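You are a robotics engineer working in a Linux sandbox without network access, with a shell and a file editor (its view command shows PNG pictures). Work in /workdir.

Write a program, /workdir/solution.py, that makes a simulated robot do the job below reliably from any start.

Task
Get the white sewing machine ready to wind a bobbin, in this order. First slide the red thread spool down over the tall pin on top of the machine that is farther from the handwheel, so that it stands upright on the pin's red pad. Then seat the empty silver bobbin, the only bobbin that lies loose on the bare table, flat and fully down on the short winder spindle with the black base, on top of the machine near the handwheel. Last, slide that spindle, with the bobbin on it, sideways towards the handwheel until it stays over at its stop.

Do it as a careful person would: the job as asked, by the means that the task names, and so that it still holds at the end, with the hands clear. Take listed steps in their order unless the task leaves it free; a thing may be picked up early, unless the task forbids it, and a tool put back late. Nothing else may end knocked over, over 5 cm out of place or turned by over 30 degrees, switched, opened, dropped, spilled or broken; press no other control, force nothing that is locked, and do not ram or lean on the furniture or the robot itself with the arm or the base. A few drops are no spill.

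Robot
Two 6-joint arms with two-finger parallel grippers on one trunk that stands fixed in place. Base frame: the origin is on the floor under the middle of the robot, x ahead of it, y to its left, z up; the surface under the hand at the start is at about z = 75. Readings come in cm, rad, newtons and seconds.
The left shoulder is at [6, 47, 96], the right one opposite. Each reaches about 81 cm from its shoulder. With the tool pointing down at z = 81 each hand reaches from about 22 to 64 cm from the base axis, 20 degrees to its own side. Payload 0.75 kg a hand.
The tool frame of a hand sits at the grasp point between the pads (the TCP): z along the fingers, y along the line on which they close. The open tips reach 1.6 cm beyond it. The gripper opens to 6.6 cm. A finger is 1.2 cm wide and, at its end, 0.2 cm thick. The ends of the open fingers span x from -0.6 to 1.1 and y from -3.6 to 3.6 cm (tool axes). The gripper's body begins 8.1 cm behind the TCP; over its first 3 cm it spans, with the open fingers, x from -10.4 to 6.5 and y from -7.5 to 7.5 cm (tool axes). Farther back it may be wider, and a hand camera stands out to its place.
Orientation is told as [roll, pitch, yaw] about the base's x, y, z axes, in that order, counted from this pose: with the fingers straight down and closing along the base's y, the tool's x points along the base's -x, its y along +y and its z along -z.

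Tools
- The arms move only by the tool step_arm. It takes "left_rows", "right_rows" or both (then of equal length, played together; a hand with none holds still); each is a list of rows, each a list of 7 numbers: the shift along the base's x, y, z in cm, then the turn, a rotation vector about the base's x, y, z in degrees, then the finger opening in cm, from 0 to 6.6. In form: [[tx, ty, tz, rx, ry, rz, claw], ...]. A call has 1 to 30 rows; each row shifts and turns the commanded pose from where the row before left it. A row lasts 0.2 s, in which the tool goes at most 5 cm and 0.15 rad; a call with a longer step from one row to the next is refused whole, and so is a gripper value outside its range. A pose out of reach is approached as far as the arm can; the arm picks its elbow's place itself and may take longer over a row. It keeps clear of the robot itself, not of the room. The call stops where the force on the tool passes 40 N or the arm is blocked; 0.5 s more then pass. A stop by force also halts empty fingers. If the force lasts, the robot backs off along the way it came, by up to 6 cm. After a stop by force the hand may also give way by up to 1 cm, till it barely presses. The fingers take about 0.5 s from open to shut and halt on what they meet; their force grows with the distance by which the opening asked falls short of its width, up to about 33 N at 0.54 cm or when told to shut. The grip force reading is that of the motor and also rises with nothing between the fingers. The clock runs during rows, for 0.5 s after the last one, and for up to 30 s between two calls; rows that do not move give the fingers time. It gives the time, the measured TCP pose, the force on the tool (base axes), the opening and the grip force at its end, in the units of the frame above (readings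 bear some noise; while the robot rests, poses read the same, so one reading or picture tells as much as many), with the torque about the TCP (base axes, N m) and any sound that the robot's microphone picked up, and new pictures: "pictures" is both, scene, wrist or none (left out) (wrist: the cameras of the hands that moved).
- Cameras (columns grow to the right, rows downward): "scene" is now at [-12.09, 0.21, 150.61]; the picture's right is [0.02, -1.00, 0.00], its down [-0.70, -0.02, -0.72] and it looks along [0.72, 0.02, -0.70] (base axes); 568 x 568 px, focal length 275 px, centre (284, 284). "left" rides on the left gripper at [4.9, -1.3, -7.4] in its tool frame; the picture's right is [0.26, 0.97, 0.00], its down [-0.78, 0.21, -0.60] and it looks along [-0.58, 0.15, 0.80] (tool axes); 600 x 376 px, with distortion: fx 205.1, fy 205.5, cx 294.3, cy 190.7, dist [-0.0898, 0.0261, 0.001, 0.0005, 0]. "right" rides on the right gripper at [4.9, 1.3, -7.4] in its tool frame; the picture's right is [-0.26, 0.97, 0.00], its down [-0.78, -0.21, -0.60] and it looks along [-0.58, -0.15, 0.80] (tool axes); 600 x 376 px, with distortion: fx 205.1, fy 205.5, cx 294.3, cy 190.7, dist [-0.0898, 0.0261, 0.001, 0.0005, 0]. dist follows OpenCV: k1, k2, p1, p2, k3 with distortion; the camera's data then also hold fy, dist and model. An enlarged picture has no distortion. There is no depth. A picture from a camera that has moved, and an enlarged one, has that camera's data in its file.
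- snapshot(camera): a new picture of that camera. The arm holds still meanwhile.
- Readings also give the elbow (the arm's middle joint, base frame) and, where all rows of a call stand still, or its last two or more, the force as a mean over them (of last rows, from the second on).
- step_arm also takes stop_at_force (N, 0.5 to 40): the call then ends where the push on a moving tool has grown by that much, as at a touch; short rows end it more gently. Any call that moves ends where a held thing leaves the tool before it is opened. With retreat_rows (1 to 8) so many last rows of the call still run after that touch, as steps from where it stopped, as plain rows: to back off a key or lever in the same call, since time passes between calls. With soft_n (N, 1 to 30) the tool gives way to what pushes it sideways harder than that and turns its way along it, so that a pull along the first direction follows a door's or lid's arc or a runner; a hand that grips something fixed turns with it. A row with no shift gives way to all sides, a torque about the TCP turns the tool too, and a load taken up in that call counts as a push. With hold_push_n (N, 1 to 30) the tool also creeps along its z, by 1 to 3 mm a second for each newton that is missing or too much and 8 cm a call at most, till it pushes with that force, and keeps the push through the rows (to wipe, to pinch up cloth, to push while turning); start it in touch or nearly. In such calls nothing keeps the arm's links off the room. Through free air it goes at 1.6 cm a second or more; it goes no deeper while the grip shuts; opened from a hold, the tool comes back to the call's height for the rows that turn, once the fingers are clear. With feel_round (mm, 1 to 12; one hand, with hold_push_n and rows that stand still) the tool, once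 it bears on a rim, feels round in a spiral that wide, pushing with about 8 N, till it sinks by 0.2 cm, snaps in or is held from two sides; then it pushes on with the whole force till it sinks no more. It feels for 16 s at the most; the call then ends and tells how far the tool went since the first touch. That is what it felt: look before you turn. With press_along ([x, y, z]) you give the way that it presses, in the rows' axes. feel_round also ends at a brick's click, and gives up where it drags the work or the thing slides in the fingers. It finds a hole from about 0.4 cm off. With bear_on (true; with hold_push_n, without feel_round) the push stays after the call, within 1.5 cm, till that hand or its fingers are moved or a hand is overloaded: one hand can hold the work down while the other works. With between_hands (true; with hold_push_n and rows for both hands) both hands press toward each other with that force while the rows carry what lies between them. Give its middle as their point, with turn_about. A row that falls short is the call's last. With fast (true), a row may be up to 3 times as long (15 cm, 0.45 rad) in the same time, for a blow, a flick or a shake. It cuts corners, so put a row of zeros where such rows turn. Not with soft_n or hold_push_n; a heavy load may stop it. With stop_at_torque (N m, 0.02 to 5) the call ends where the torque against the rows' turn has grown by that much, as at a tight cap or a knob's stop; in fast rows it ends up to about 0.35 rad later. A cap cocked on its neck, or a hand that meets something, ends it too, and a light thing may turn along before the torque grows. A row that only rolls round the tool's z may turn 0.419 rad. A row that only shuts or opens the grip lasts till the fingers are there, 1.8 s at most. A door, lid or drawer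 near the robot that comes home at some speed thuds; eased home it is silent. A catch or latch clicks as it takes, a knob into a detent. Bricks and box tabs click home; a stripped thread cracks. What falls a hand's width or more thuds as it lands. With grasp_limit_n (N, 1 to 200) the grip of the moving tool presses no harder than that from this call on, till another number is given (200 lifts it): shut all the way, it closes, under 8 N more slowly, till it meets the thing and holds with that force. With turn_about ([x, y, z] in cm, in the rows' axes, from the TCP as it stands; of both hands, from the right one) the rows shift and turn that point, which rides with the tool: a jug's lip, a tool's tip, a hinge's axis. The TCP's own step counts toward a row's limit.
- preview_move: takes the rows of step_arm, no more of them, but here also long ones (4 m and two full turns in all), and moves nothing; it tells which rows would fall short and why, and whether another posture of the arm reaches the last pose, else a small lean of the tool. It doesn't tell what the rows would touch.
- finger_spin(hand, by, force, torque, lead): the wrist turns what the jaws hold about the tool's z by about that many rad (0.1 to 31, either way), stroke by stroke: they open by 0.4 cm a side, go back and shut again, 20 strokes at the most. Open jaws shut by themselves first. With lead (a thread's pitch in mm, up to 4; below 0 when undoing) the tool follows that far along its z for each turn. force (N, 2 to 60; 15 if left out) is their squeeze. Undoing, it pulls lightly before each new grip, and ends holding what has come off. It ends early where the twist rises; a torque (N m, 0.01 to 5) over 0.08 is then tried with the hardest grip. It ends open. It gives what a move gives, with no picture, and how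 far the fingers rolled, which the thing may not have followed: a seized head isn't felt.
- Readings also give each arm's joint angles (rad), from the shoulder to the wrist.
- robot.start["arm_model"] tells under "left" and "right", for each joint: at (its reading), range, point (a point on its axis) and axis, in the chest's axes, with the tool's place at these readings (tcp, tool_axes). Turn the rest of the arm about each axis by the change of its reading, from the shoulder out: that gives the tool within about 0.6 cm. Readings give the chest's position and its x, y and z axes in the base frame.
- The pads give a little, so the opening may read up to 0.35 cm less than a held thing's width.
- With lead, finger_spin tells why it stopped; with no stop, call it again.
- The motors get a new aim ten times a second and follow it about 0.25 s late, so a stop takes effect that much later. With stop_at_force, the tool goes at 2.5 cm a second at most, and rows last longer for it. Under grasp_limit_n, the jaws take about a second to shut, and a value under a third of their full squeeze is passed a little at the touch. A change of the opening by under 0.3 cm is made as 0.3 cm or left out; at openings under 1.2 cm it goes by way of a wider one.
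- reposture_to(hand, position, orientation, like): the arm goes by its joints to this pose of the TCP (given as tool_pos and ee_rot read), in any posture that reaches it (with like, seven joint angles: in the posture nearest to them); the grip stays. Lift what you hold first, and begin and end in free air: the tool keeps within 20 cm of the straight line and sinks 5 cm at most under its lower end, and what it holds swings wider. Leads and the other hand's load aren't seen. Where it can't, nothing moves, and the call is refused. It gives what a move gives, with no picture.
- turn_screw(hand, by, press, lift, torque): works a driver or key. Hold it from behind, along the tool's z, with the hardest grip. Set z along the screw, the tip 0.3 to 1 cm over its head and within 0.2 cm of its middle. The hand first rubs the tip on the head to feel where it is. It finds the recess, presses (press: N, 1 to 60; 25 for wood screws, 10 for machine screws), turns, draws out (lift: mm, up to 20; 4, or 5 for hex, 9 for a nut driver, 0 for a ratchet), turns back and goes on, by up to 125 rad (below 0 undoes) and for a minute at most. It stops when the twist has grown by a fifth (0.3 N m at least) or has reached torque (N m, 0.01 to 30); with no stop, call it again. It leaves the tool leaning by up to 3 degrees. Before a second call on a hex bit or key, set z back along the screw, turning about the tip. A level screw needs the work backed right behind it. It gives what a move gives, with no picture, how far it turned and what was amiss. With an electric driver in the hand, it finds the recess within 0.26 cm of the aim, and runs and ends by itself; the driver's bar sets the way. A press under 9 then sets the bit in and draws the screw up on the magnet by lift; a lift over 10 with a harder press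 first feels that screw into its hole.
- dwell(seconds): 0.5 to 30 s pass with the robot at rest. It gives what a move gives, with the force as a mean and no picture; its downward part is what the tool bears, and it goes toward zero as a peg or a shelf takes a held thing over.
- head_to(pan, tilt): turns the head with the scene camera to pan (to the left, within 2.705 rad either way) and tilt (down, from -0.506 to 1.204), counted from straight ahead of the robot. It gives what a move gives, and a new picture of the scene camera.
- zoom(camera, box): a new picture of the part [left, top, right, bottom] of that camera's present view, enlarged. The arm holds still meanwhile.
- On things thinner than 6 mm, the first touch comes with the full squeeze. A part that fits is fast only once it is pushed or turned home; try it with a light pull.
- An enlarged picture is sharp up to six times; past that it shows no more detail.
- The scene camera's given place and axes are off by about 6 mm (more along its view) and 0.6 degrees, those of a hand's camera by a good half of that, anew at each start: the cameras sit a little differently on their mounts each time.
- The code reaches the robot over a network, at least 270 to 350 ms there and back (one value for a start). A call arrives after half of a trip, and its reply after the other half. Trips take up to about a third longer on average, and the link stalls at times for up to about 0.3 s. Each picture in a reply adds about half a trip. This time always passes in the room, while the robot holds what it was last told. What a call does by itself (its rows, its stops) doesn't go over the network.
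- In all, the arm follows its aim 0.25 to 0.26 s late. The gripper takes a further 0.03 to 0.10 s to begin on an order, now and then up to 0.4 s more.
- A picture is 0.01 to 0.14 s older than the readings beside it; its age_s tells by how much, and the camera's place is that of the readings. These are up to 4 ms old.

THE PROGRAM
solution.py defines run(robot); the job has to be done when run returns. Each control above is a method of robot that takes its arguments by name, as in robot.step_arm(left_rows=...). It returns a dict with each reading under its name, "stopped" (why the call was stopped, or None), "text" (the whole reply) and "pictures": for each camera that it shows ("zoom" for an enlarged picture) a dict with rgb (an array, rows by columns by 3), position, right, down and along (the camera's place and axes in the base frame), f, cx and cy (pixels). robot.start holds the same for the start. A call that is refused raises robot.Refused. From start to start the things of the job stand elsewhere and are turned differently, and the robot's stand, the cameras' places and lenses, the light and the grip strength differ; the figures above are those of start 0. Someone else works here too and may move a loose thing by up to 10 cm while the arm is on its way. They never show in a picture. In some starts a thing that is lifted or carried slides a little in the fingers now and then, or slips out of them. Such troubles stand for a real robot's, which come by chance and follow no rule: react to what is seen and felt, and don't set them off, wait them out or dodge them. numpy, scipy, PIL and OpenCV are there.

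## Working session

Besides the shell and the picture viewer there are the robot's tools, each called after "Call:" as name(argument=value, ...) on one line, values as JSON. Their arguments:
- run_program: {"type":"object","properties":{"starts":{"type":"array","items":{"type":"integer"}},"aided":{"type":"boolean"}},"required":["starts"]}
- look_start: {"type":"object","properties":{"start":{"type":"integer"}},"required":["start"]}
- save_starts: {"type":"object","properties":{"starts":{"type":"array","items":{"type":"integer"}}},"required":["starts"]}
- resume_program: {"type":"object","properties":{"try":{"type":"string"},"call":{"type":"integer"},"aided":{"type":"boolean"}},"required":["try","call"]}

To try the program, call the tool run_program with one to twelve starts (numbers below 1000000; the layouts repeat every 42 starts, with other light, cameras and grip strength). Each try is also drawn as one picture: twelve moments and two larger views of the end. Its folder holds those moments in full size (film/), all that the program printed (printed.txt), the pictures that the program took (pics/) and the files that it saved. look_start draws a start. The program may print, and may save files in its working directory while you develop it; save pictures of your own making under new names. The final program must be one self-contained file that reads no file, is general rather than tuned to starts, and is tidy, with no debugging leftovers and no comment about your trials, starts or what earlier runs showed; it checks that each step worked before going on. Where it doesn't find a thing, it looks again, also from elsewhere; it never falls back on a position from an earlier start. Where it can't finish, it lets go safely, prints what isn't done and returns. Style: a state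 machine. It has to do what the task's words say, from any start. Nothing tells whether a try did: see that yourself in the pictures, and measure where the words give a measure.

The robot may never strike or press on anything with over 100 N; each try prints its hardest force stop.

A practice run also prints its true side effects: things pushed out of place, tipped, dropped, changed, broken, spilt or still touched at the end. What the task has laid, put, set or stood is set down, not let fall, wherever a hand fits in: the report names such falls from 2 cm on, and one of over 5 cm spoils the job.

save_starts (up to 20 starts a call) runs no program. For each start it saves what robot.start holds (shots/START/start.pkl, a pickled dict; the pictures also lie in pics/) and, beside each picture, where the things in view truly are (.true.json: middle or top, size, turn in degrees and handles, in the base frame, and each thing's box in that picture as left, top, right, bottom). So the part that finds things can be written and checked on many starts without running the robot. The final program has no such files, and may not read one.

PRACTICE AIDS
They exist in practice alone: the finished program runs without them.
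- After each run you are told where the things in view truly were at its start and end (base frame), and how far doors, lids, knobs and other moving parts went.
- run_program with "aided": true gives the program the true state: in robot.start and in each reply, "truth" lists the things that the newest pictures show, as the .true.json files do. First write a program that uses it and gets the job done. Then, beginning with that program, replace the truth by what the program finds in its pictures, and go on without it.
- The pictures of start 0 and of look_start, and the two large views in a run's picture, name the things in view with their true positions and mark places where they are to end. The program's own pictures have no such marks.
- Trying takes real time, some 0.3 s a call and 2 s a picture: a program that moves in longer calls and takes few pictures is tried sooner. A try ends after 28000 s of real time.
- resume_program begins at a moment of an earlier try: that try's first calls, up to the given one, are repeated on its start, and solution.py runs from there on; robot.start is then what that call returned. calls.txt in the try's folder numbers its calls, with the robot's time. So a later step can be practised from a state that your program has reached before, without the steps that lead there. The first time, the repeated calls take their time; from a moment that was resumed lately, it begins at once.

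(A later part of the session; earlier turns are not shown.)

View /workdir/runs/025_start2/film.png

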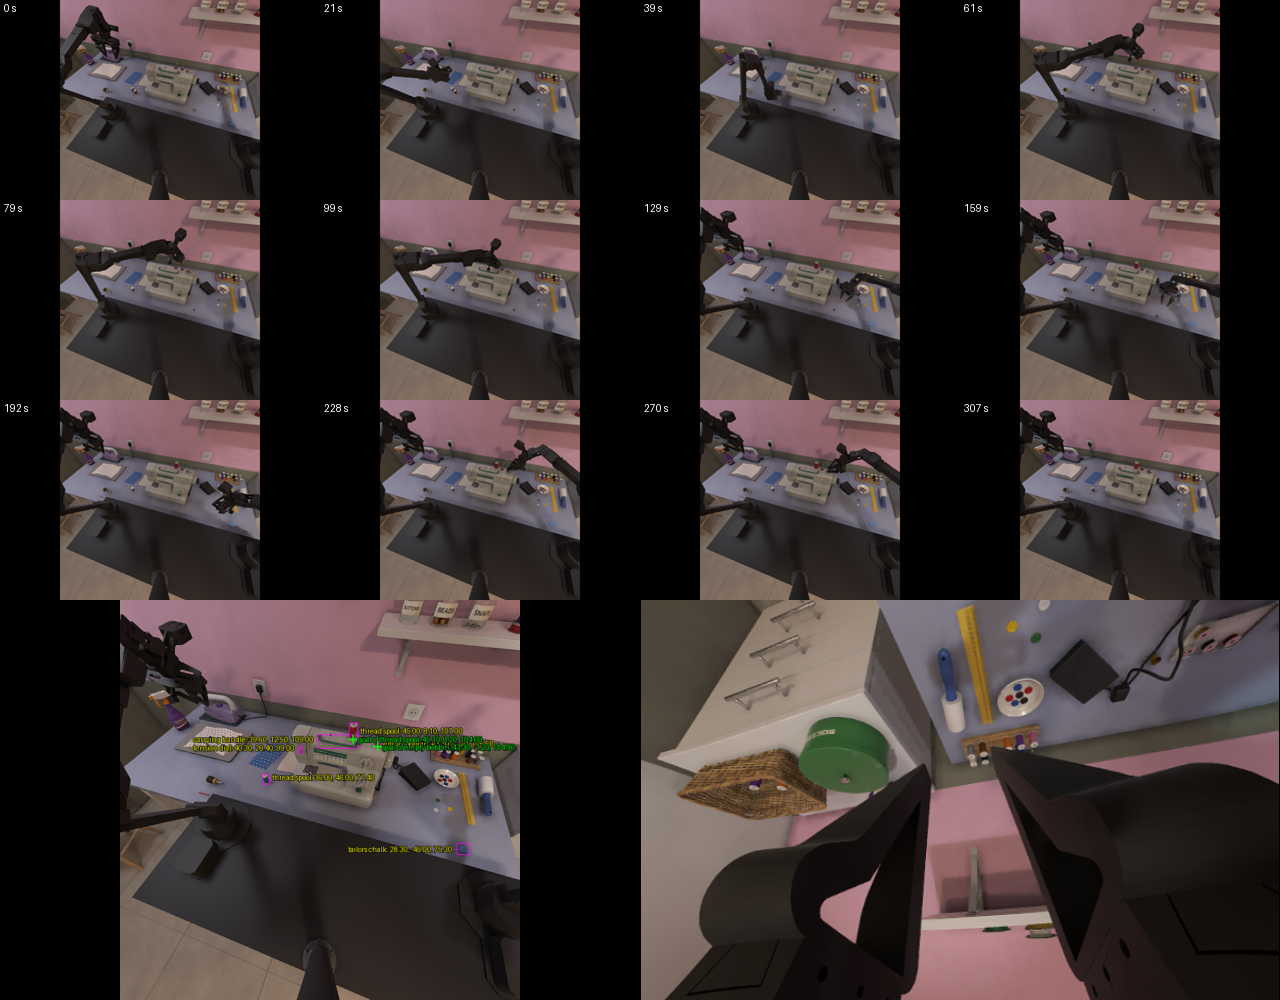

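```bash
cd /workdir && ls && wc -l src/* && cat build.sh
```

```text
__pycache__
build.sh
dev.py
exp
mont.py
pics
reach.py
runs
shots
solution.py
src
start0
t1.py
t10.py
t11.py
t12.py
t13.py
t14.py
t15.py
t2.py
t3.py
t4.py
t5.py
t6.py
t7.py
t8.py
t9.py
tools_list.py
view
  130 src/10_geometry.py
  219 src/20_vision.py
  113 src/30_shapes.py
  290 src/40_robot.py
  214 src/50_planning.py
   82 src/55_search.py
  421 src/60_job.py
   63 src/99_debug.py
 1532 total
#!/bin/bash
# ./build.sh [exp file]  -> dev build;  ./build.sh final -> final build
cd /workdir
if [ "$1" = final ]; then cat src/[1-8]*.py > solution.py
elif [ -n "$1" ]; then cat src/[1-8]*.py $1 src/99_debug.py > solution.py
else cat src/[1-8]*.py src/99_debug.py > solution.py; fi
python3 -m py_compile solution.py && wc solution.py
```

```bash
cd /workdir && cat src/60_job.py
```

```text
# ---------------------------------------------------------------- the job

MOST_SETBACKS, SETBACKS_PER_HOLD = 24, 5
SEATED = 0.12
TILT, LANDING = 6 * DEG, 0.15
TOUCHING, ENTERED, CAUGHT = 0.06, -0.12, -0.7


class Job:
    """A state machine: each state does one step, checks it, and returns the next state."""

    def __init__(self, robot):
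        self.head, self.arms = Head(robot), [Arm(robot, side) for side in ('left', 'right')]
        self.troubles = (Setback, robot.Refused)
        self.machine = None          # its pose as the head sees it
        self.mounted = {}            # the items on their posts, with their offsets from the seats
        self.neighbours = []         # other things that stand near the item
        self.last_seen, self.decoys, self.handled = {}, [], set()
        self.item = self.pose = None             # what is being worked on, and where the head sees it
        self.arm = self.hold = self.hand = None  # who does it, the item's pose in its hand, the hand's goal
        self.site = None             # the machine's pose as that hand's camera sees it
        self.relay = None            # where on the table the item is to change hands, if it is
        self.in_close = False        # whether the hand is in among things
        self.setbacks = self.setbacks_at_pick = 0

    def run(self):
        state = self.survey
        while state and self.setbacks < MOST_SETBACKS + 8:
            try:
                state = state()
            except self.troubles as trouble:
                print(f'{state.__name__}: {trouble}')
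                self.setbacks += 1
                state = self.recover
        print('Not done: ' + '; '.join(self.undone()) if self.undone() else 'The machine is ready to wind a bobbin.')

    def undone(self):
        steps = {'the red spool on its pin': self.is_seated(RED_SPOOL),
                 'the bobbin on the winder': self.is_seated(EMPTY_BOBBIN),
                 'the winder over at its stop': self.slid() > WINDER_TRAVEL - 0.15}
        return [step for step, done in steps.items() if not done]

    def is_seated(self, item):
        return item in self.mounted and self.mounted[item][2] < SEATED

    def slid(self):
        return -self.mounted[EMPTY_BOBBIN][1] if EMPTY_BOBBIN in self.mounted else 0.0

    # ---- the surroundings

    def room(self, target=None):
        """What is in the way, but for the post that `target` goes on."""
        posts = [post for post in (*PIN_SOLIDS, SPINDLE_SOLID) if not (target and post is target.post)]
        loads = [item.body(item.on_post(frame(), at)) for item, at in self.mounted.items() if item is not target]
        return Room([TABLE_TOP, MACHINE_TOP.at(self.machine)],
                    placed([*MACHINE_BODY, *MACHINE_FITTINGS, *posts, *loads], self.machine) + TRUNK + self.neighbours)

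    def blockers(self):
        """What may hide a loose thing from a camera."""
        return placed(MACHINE_BODY, self.machine) + TRUNK[:1]

    def travel(self, arm, joints):
        other, = (each for each in self.arms if each is not arm)
        floors, obstacles = self.room()
        obstacles += [*floors, BEHIND_MACHINE.at(self.machine), *other.solids(other.joints, other.gap)]
        load = [self.item.body(self.hold)] if arm.is_holding() else []
        arm.swing_through(route(arm, joints, obstacles, load))

    def park(self, arm):
        if abs(arm.joints - arm.resting()).max() > 0.1:
            self.travel(arm, arm.resting())

    def plan_mounting(self, pose):
        return plan_transfer(self.arms, self.item, pose, self.item.on_post(self.machine), place_path,
                             self.room(), self.room(self.item))

    def plan_relay(self):
        """Plan to put the item where an arm that reaches its post can take it up."""
        for spot in self.bare_spots():
            pose = frame(spot + self.item.half * Z)
            plan = self.plan_mounting(pose) and plan_transfer(self.arms, self.item, self.pose, pose, set_down_path,
                                                              self.room(), self.room())
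            if plan:
                self.relay = spot
                return plan
        return None

    def bare_spots(self):
        """Places on the table in front of the machine, the barest first."""
        spots = carry(self.machine, list(itertools.product((-26, -21, -16), np.arange(-15, 16, 5), [TABLE - PAD_HEIGHT])))
        view = self.head.look(spots.mean(0), 22, self.blockers())
        return sorted(spots[view.shows(spots)], key=lambda spot: clutter(view, spot))

    # ---- looking for the item

    def searches(self, near):
        """Views that cover the table, nearest to a place first, each with the spots on which it may show the item."""
        centres = sorted((np.array([x, y, TABLE]) for x in (33, 60) for y in np.arange(-70, 71, 28)),
                         key=lambda centre: np.linalg.norm(centre - near))
        patches = [patch(centre) for centre in (near, *centres)]
        if self.item in self.handled:
            ledges = [(-2, y, z) for z, ys in ((-0.1, (-10, 0, 10, 17)), (-21.4, (4, 12, 20))) for y in ys]
            patches.insert(1, carry(self.machine, ledges))
        for spots in patches:
            yield self.head.look(spots.mean(0), 20, self.blockers()), spots
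            if spots is patches[0]:
                yield from self.close_look(spots)
        for spots in patches[1:]:
            yield from self.close_look(spots)

    def close_look(self, spots):
        look = plan_look(self.arms, spots.mean(0), self.room())
        if look:
            self.arm, joints = look
            self.travel(self.arm, joints)
            view = self.arm.look(np.vstack([ball(spot, 4) for spot in spots]), self.blockers())
            self.park(self.arm)
            yield view, spots

    def note_neighbours(self):
        place = np.append(self.pose[:2, 3], TABLE)
        view = self.head.look(place, 18, self.blockers())
        fits = resting_fits(view, ANY_SPOOL, RED_SPOOL, patch(place), False)
        self.neighbours = [RED_SPOOL.body(fit.pose) for fit in fits
                           if fit.quality > GOOD and np.linalg.norm((fit.pose - self.pose)[:2, 3]) > 2]

    # ---- what the working hand sees

    def sight_item(self, pose, doubt):
        """The resting item's pose for this hand, near the given one."""
        arm, item = self.arm, self.item
        view = arm.look(item.surroundings(pose, doubt))
        depth = doubt / np.linalg.norm(pose[:3, 3] - arm.place + 10 * arm.pose[:3, 2])
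        fit = view and view.matches(
            item.shape, view.variants(item.shape, pose, np.linspace(-depth, depth, 7) / 1.5, np.linspace(-2, 2, 5) * doubt * DEG),
            Slack(5 * DEG, 2.0), view.span(doubt, pose[:3, 3]), tries=5)[0]
        if not fit or not is_item(view, item, fit, item in self.mounted):
            self.decoys.append(self.pose[:3, 3])
            raise Setback(f'the {item.name} isn\'t where it was')
        turn = at_rest(fit.pose)
        arm.untwist(turn)
        seen = turned(fit.pose, turn, arm.place)
        axis = seen[:3, 2] * np.sign(seen[:3, 2] @ pose[:3, 2])
        return frame(seen[:3, 3], rot(swing(pose[:3, 2], axis)) @ pose[:3, :3])

    def sight_hold(self):
        """Look at how the item sits in the fingers; whether that is as was thought."""
        arm, item = self.arm, self.item
        if not arm.is_holding():
            raise Setback(f'the {item.name} isn\'t in the hand')
        pose, axes = arm.pose @ self.hold, arm.pose[:3, :3]
        view = arm.look(item.surroundings(pose, 1.2))
        slack = Slack(np.array([3, 10, 3]) * DEG, [0.5, 0.2, 0.5], arm.place, axes)
        for tilts in (np.arange(-12, 13, 4), np.arange(-87, 88, 6)):
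            guesses = [turned(guess, tilt * DEG * axes[:, 1], pose[:3, 3]) for tilt in tilts
                       for guess in view.variants(item.shape, pose, np.linspace(-0.1, 0.1, 7))]
            fit = view.matches(item.shape, guesses, slack, view.span(1.2, pose[:3, 3]), view.pose[:3, 2], tries=6)[0]
            if fit.quality > GOOD + 0.1:
                break
        if fit.quality < GOOD:
            raise Setback(f'the {item.name} can\'t be made out in the hand')
        return self.note_hold(fit.pose)

    def note_hold(self, pose):
        old, seen = self.hold, inverse(self.arm.pose) @ pose
        turn = swing(old[:3, 2], seen[:3, 2] * np.sign(seen[:3, 2] @ old[:3, 2]))
        self.hold = frame(seen[:3, 3], rot(turn) @ old[:3, :3])
        return np.linalg.norm(turn) < 4 * DEG and np.linalg.norm((seen - old)[:3, 3]) < 0.3

    def note_site(self, fit):
        if fit.quality < GOOD:
            raise Setback('the machine\'s top can\'t be made out')
        turn = rotvec(self.machine[:3, :3] @ fit.pose[:3, :3].T)
        self.arm.untwist(turn)
        self.site = turned(fit.pose, turn, self.arm.place)

    def site_view(self, points):
        loads = [item.body(item.on_post(self.site, at)) for item, at in self.mounted.items() if item is not self.item]
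        return self.arm.look(points, loads)

    def measure(self):
        """Where the held item's foot is from the tip of its post, from one picture of both."""
        arm, item = self.arm, self.item
        pose = arm.pose @ self.hold
        view = self.site_view(np.vstack([item.surroundings(pose, 0.3), ball(carry(self.site, item.seat), 2.0)]))
        held = view.refine(item.shape, pose, Slack(3 * DEG, 0.2))
        if held.quality < GOOD + 0.1 or not self.note_hold(held.pose):
            raise Setback(f'the {item.name} has shifted in the hand')
        view.blockers.append(item.body(held.pose))
        slack, guesses = Slack(1 * DEG, 0.3, held.pose[:3, 3]), view.variants(TOP, self.site, (-0.02, 0, 0.02))
        fits = [view.refine(TOP, guess, slack, 13) for guess in guesses]
        fits += view.matches(TOP, guesses, slack, view.span(0.6, pose[:3, 3]), pulls=(20,))
        self.note_site(max(fits, key=lambda fit: fit.quality))
        return self.foot()

    def foot(self):
        return self.site[:3, :3] @ self.item.offset(self.site, self.arm.pose @ self.hold) - self.item.post_length * Z

    def hand_over_post(self, foot, tilt=(0, 0, 0)):
        """The hand's pose that has the item's foot there, from the post's tip, and the item upright but for a tilt."""
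        axis = self.hand[:3, :3] @ self.hold[:3, 2]
        hand = frame(axes=rot(tilt) @ rot(swing(axis, np.sign(axis[2]) * Z)) @ self.hand[:3, :3])
        tip = self.item.post_length * Z - self.item.offset(self.site, hand @ self.hold)
        return shifted(hand, self.site[:3, :3] @ tip + foot)

    def back_off(self):
        """Let go, and draw the hand back from what it is near."""
        arm, self.in_close = self.arm, False
        if arm.claw == 0:
            arm.nudge(np.zeros(3), relax=(1, 1, 1))
            arm.set_claw(2 * self.item.radius + LOOSE)
        arm.glide(backed(arm.pose, 3, 1))
        arm.glide(backed(arm.pose, 3, 3))

    # ---- the states

    def survey(self):
        """Raise the hands, check their cameras, and find the machine."""
        for arm in self.arms:
            arm.claw = WIDE_OPEN
            for pitch in (60 * DEG, 35 * DEG, 10 * DEG):
                if not arm.calibrated:
                    arm.swing_through([arm.resting(pitch)])
                    arm.calibrate()
        for pan in (0, -0.5, 0.5):
            for guess in machine_guesses(self.head.lens if pan == 0 else self.head.turn(pan, 0.7))[:5]:
                fit = machine_in(self.head.look(carry(guess, TOP_MIDDLE), 10), guess, 5.0, 4 * DEG)
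                if fit.quality > GOOD:
                    self.machine = frame([*fit.pose[:2, 3], PAD_HEIGHT], rot(heading(fit.pose[:3, 0]) * Z))
                    return self.inspect
        raise Setback('no sewing machine in sight')

    def inspect(self):
        """With the arms out of the way, see how far the job has got and choose what comes next."""
        for arm in self.arms:
            self.park(arm)
        view = self.head.look(carry(self.machine, TOP_MIDDLE), 10)
        top = machine_in(view, self.machine, 2.5, 1.5 * DEG)
        offsets = {item: on_post_in(view, item, top.pose) for item in (RED_SPOOL, EMPTY_BOBBIN)}
        self.mounted = {item: offset for item, offset in offsets.items() if offset is not None}
        if not self.undone() or self.setbacks >= MOST_SETBACKS:
            return None
        self.item = EMPTY_BOBBIN if self.is_seated(RED_SPOOL) else RED_SPOOL
        if self.item not in self.mounted:
            return self.find
        self.pose = self.item.on_post(self.machine, self.mounted[self.item])
        return self.approach

    def find(self):
        item = self.item
        near = self.last_seen.get(item, carry(self.machine, [*item.first_look, 0]))
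        for view, spots in self.searches(np.append(near[:2], TABLE)):
            for fit in resting_fits(view, item.shape, item, spots, item in self.handled) if view else ():
                if is_item(view, item, fit) and all(np.linalg.norm(fit.pose[:3, 3] - at) > 2 for at in self.decoys):
                    self.pose = turned(fit.pose, at_rest(fit.pose), fit.pose[:3, 3])
                    floor = min(spots[:, 2], key=lambda z: abs(z - self.pose[2, 3]))
                    self.pose[2, 3] = floor + item.rest_height(self.pose)
                    self.last_seen[item] = self.pose[:3, 3]
                    self.note_neighbours()
                    return self.approach
        self.decoys = []
        raise Setback(f'the {item.name} is nowhere to be seen')

    def approach(self):
        """Choose the arm and its grip for what is to be done with the item, and bring the hand near it."""
        item, self.relay = self.item, None
        if item in self.mounted:
            goal = item.on_post(self.machine, -WINDER_TRAVEL * self.is_seated(item) * Y)
            plan = plan_shove(self.arms, item, self.pose, (goal - self.pose)[:3, 3], self.room(item))
        else:
            plan = self.plan_mounting(self.pose) or self.plan_relay()
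        if not plan:
            raise Setback(f'the {item.name} is out of reach')
        self.arm, self.hand = plan.arm, plan.pick.hand
        self.arm.claw = item.opening
        self.travel(self.arm, plan.pick.joints[0])
        return self.grasp

    def grasp(self):
        """Close in on the item under the hand's camera, and take it."""
        arm, item = self.arm, self.item
        self.hold = inverse(self.hand) @ self.pose
        pose = self.sight_item(self.sight_item(self.pose, 4.5), 0.8)
        self.in_close = True
        for back, up, leeway in ((3, 1.2, 0.3), (0.3, 0.3, 0.15), (0, 0, 0.1)):
            arm.settle(backed(pose @ inverse(self.hold), back, up), leeway, leeway, 5 * leeway)
            pose = self.sight_item(pose, 0.5 + 2 * leeway)
        self.hold, self.decoys, self.setbacks_at_pick = inverse(arm.pose) @ pose, [], self.setbacks
        self.handled.add(item)
        arm.set_claw(0)
        self.sight_hold()
        if item in self.mounted:
            self.site = shifted(self.machine, (pose - self.pose)[:3, 3])
            return self.slide if self.is_seated(item) else self.lower
        arm.glide(shifted(arm.pose, 6 * Z))
        self.in_close = False
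        return self.carry if self.relay is None else self.set_down

    def carry(self):
        """Bring the item above its post, and find the post with the hand's camera."""
        arm, item = self.arm, self.item
        self.sight_hold()
        move = best_move(arm, hands_round(item.on_post(self.machine), self.hold), lambda hand: place_path(item, hand),
                         self.room(item), near=arm.joints)
        if not move:
            return self.set_down
        self.hand, self.site = move.hand, self.machine
        self.travel(arm, move.joints[0])
        if not self.sight_hold():
            raise Setback(f'the {item.name} has shifted in the hand')
        view = self.site_view(ball(carry(self.site, TOP_MIDDLE), 9))
        view.blockers.append(item.body(arm.pose @ self.hold))
        self.note_site(machine_in(view, self.site, 3.0, 5 * DEG, arm.place))
        return self.thread

    def thread(self):
        """Land the item, tilted, just beside the post's middle, and draw it across until the tip drops into its hole.

        It is drawn along the jaws, in which it can't tip, and away from the handwheel, so that the winder stays put.
        """
        arm, item = self.arm, self.item
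        side = unit(self.hand[:3, 1] * [1, 1, 0])
        side *= -1 if side @ self.site[:3, 1] > 0 else 1
        self.in_close, touches = True, 0
        arm.settle(self.hand_over_post(2.5 * Z), 0.5, 0.8, 1.5)
        self.measure()
        arm.settle(self.hand_over_post(LANDING * side + 1.6 * Z, TILT * np.cross(Z, side)), 0.25, 0.5, 0.5)
        for _ in range(45):
            foot = self.measure()
            gap, flat = foot[2], foot * [1, 1, 0]
            if gap > TOUCHING:
                miss = LANDING * side - flat
                drop = np.clip(0.4 * gap + 0.1, 0.2, 0.6) if np.linalg.norm(miss) < 0.12 + 0.4 * gap else 0
                arm.nudge(0.6 * miss - drop * Z, relax=(0, 0.5, 0))
            elif np.linalg.norm(flat) > 0.45 or touches > 13:
                break
            elif gap < ENTERED:
                arm.nudge(-0.2 * Z, relax=(0.7, 0, 0))
                return self.lower
            elif flat @ side < -0.12:
                break
            else:
                touches += 1
                arm.nudge(-0.5 * (flat - (flat @ side) * side) - (0.2 * Z if touches < 3 else 0.1 * side + 0.05 * Z))
        raise Setback(f'the {item.name} missed its post')

    def lower(self):
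        """Right the item, and let it down the post until the seat bears it."""
        arm, item = self.arm, self.item
        stalls, last = 0, np.inf
        for _ in range(20):
            gap = (self.foot() if item in self.mounted else self.measure())[2]
            if gap > ENTERED / 3:
                raise Setback(f'the {item.name} came off its post')
            if gap < CAUGHT:
                self.mounted[item] = (gap + item.post_length) * Z
            stalls, last = stalls + 1 if last - gap < 0.08 else 0, gap
            if stalls >= (2 if gap + item.post_length < 0.3 else 5):
                break
            arm.glide(self.hand_over_post((gap - np.clip(0.5 * (gap + item.post_length), 0.35, 0.9)) * Z), 0.25)
        if item not in self.mounted:
            raise Setback(f'the {item.name} sticks on the tip of its post')
        return self.release

    def slide(self):
        """Move the winder, by the bobbin on it, towards the handwheel until it snaps over."""
        arm, way = self.arm, -self.machine[:3, 1]
        start, arm.heard = arm.place, ''
        for _ in range(20):
            moved = arm.place - start
            if 'click' in arm.heard or self.slid() + moved @ way > WINDER_TRAVEL:
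                break
            arm.nudge(0.15 * way - 0.4 * (moved - (moved @ way) * way))
        self.mounted[self.item] = -WINDER_TRAVEL * Y
        return self.release

    def set_down(self):
        """Put the held item on the table: at the relay's spot, or else back where it was."""
        arm, item = self.arm, self.item
        self.sight_hold()
        spot = np.append(self.pose[:2, 3], self.pose[2, 3] - item.rest_height(self.pose)) if self.relay is None else self.relay
        for pose in stances(item, spot, True):
            move = best_move(arm, hands_round(pose, self.hold), lambda hand: set_down_path(item, hand), self.room(),
                             near=arm.joints)
            if move:
                break
        else:
            self.relay = next((spot for spot in self.bare_spots() if self.relay is None or (spot != self.relay).any()), None)
            raise Setback(f'the {item.name} can\'t be set down there')
        self.travel(arm, move.joints[0])
        self.in_close, self.last_seen[item], stalls = True, spot, 0
        arm.settle(shifted(move.hand, 2 * Z), 0.4, 0.4)
        while stalls < 2 and arm.place[2] > move.hand[2, 3] - 2:
            height = arm.place[2]
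            arm.glide(frame([*move.hand[:2, 3], height - 0.45], move.hand[:3, :3]), 0.2)
            stalls = stalls + 1 if height - arm.place[2] < 0.1 else 0
        return self.release

    def release(self):
        self.back_off()
        return self.inspect

    def recover(self):
        """Get clear after a setback, and go on from what the hand still holds."""
        arm, giving_up = self.arm, self.setbacks >= MOST_SETBACKS
        if self.machine is None:
            return None if giving_up else self.survey
        if not arm or not arm.is_holding() or self.item in self.mounted:
            return self.release if self.in_close else self.inspect
        if self.in_close:
            self.in_close = False
            arm.glide(shifted(arm.pose, 3 * Z), 0.5)
        if giving_up or self.relay is not None or self.setbacks - self.setbacks_at_pick > SETBACKS_PER_HOLD:
            return self.set_down
        return self.carry


def run(robot):
    Job(robot).run()
```

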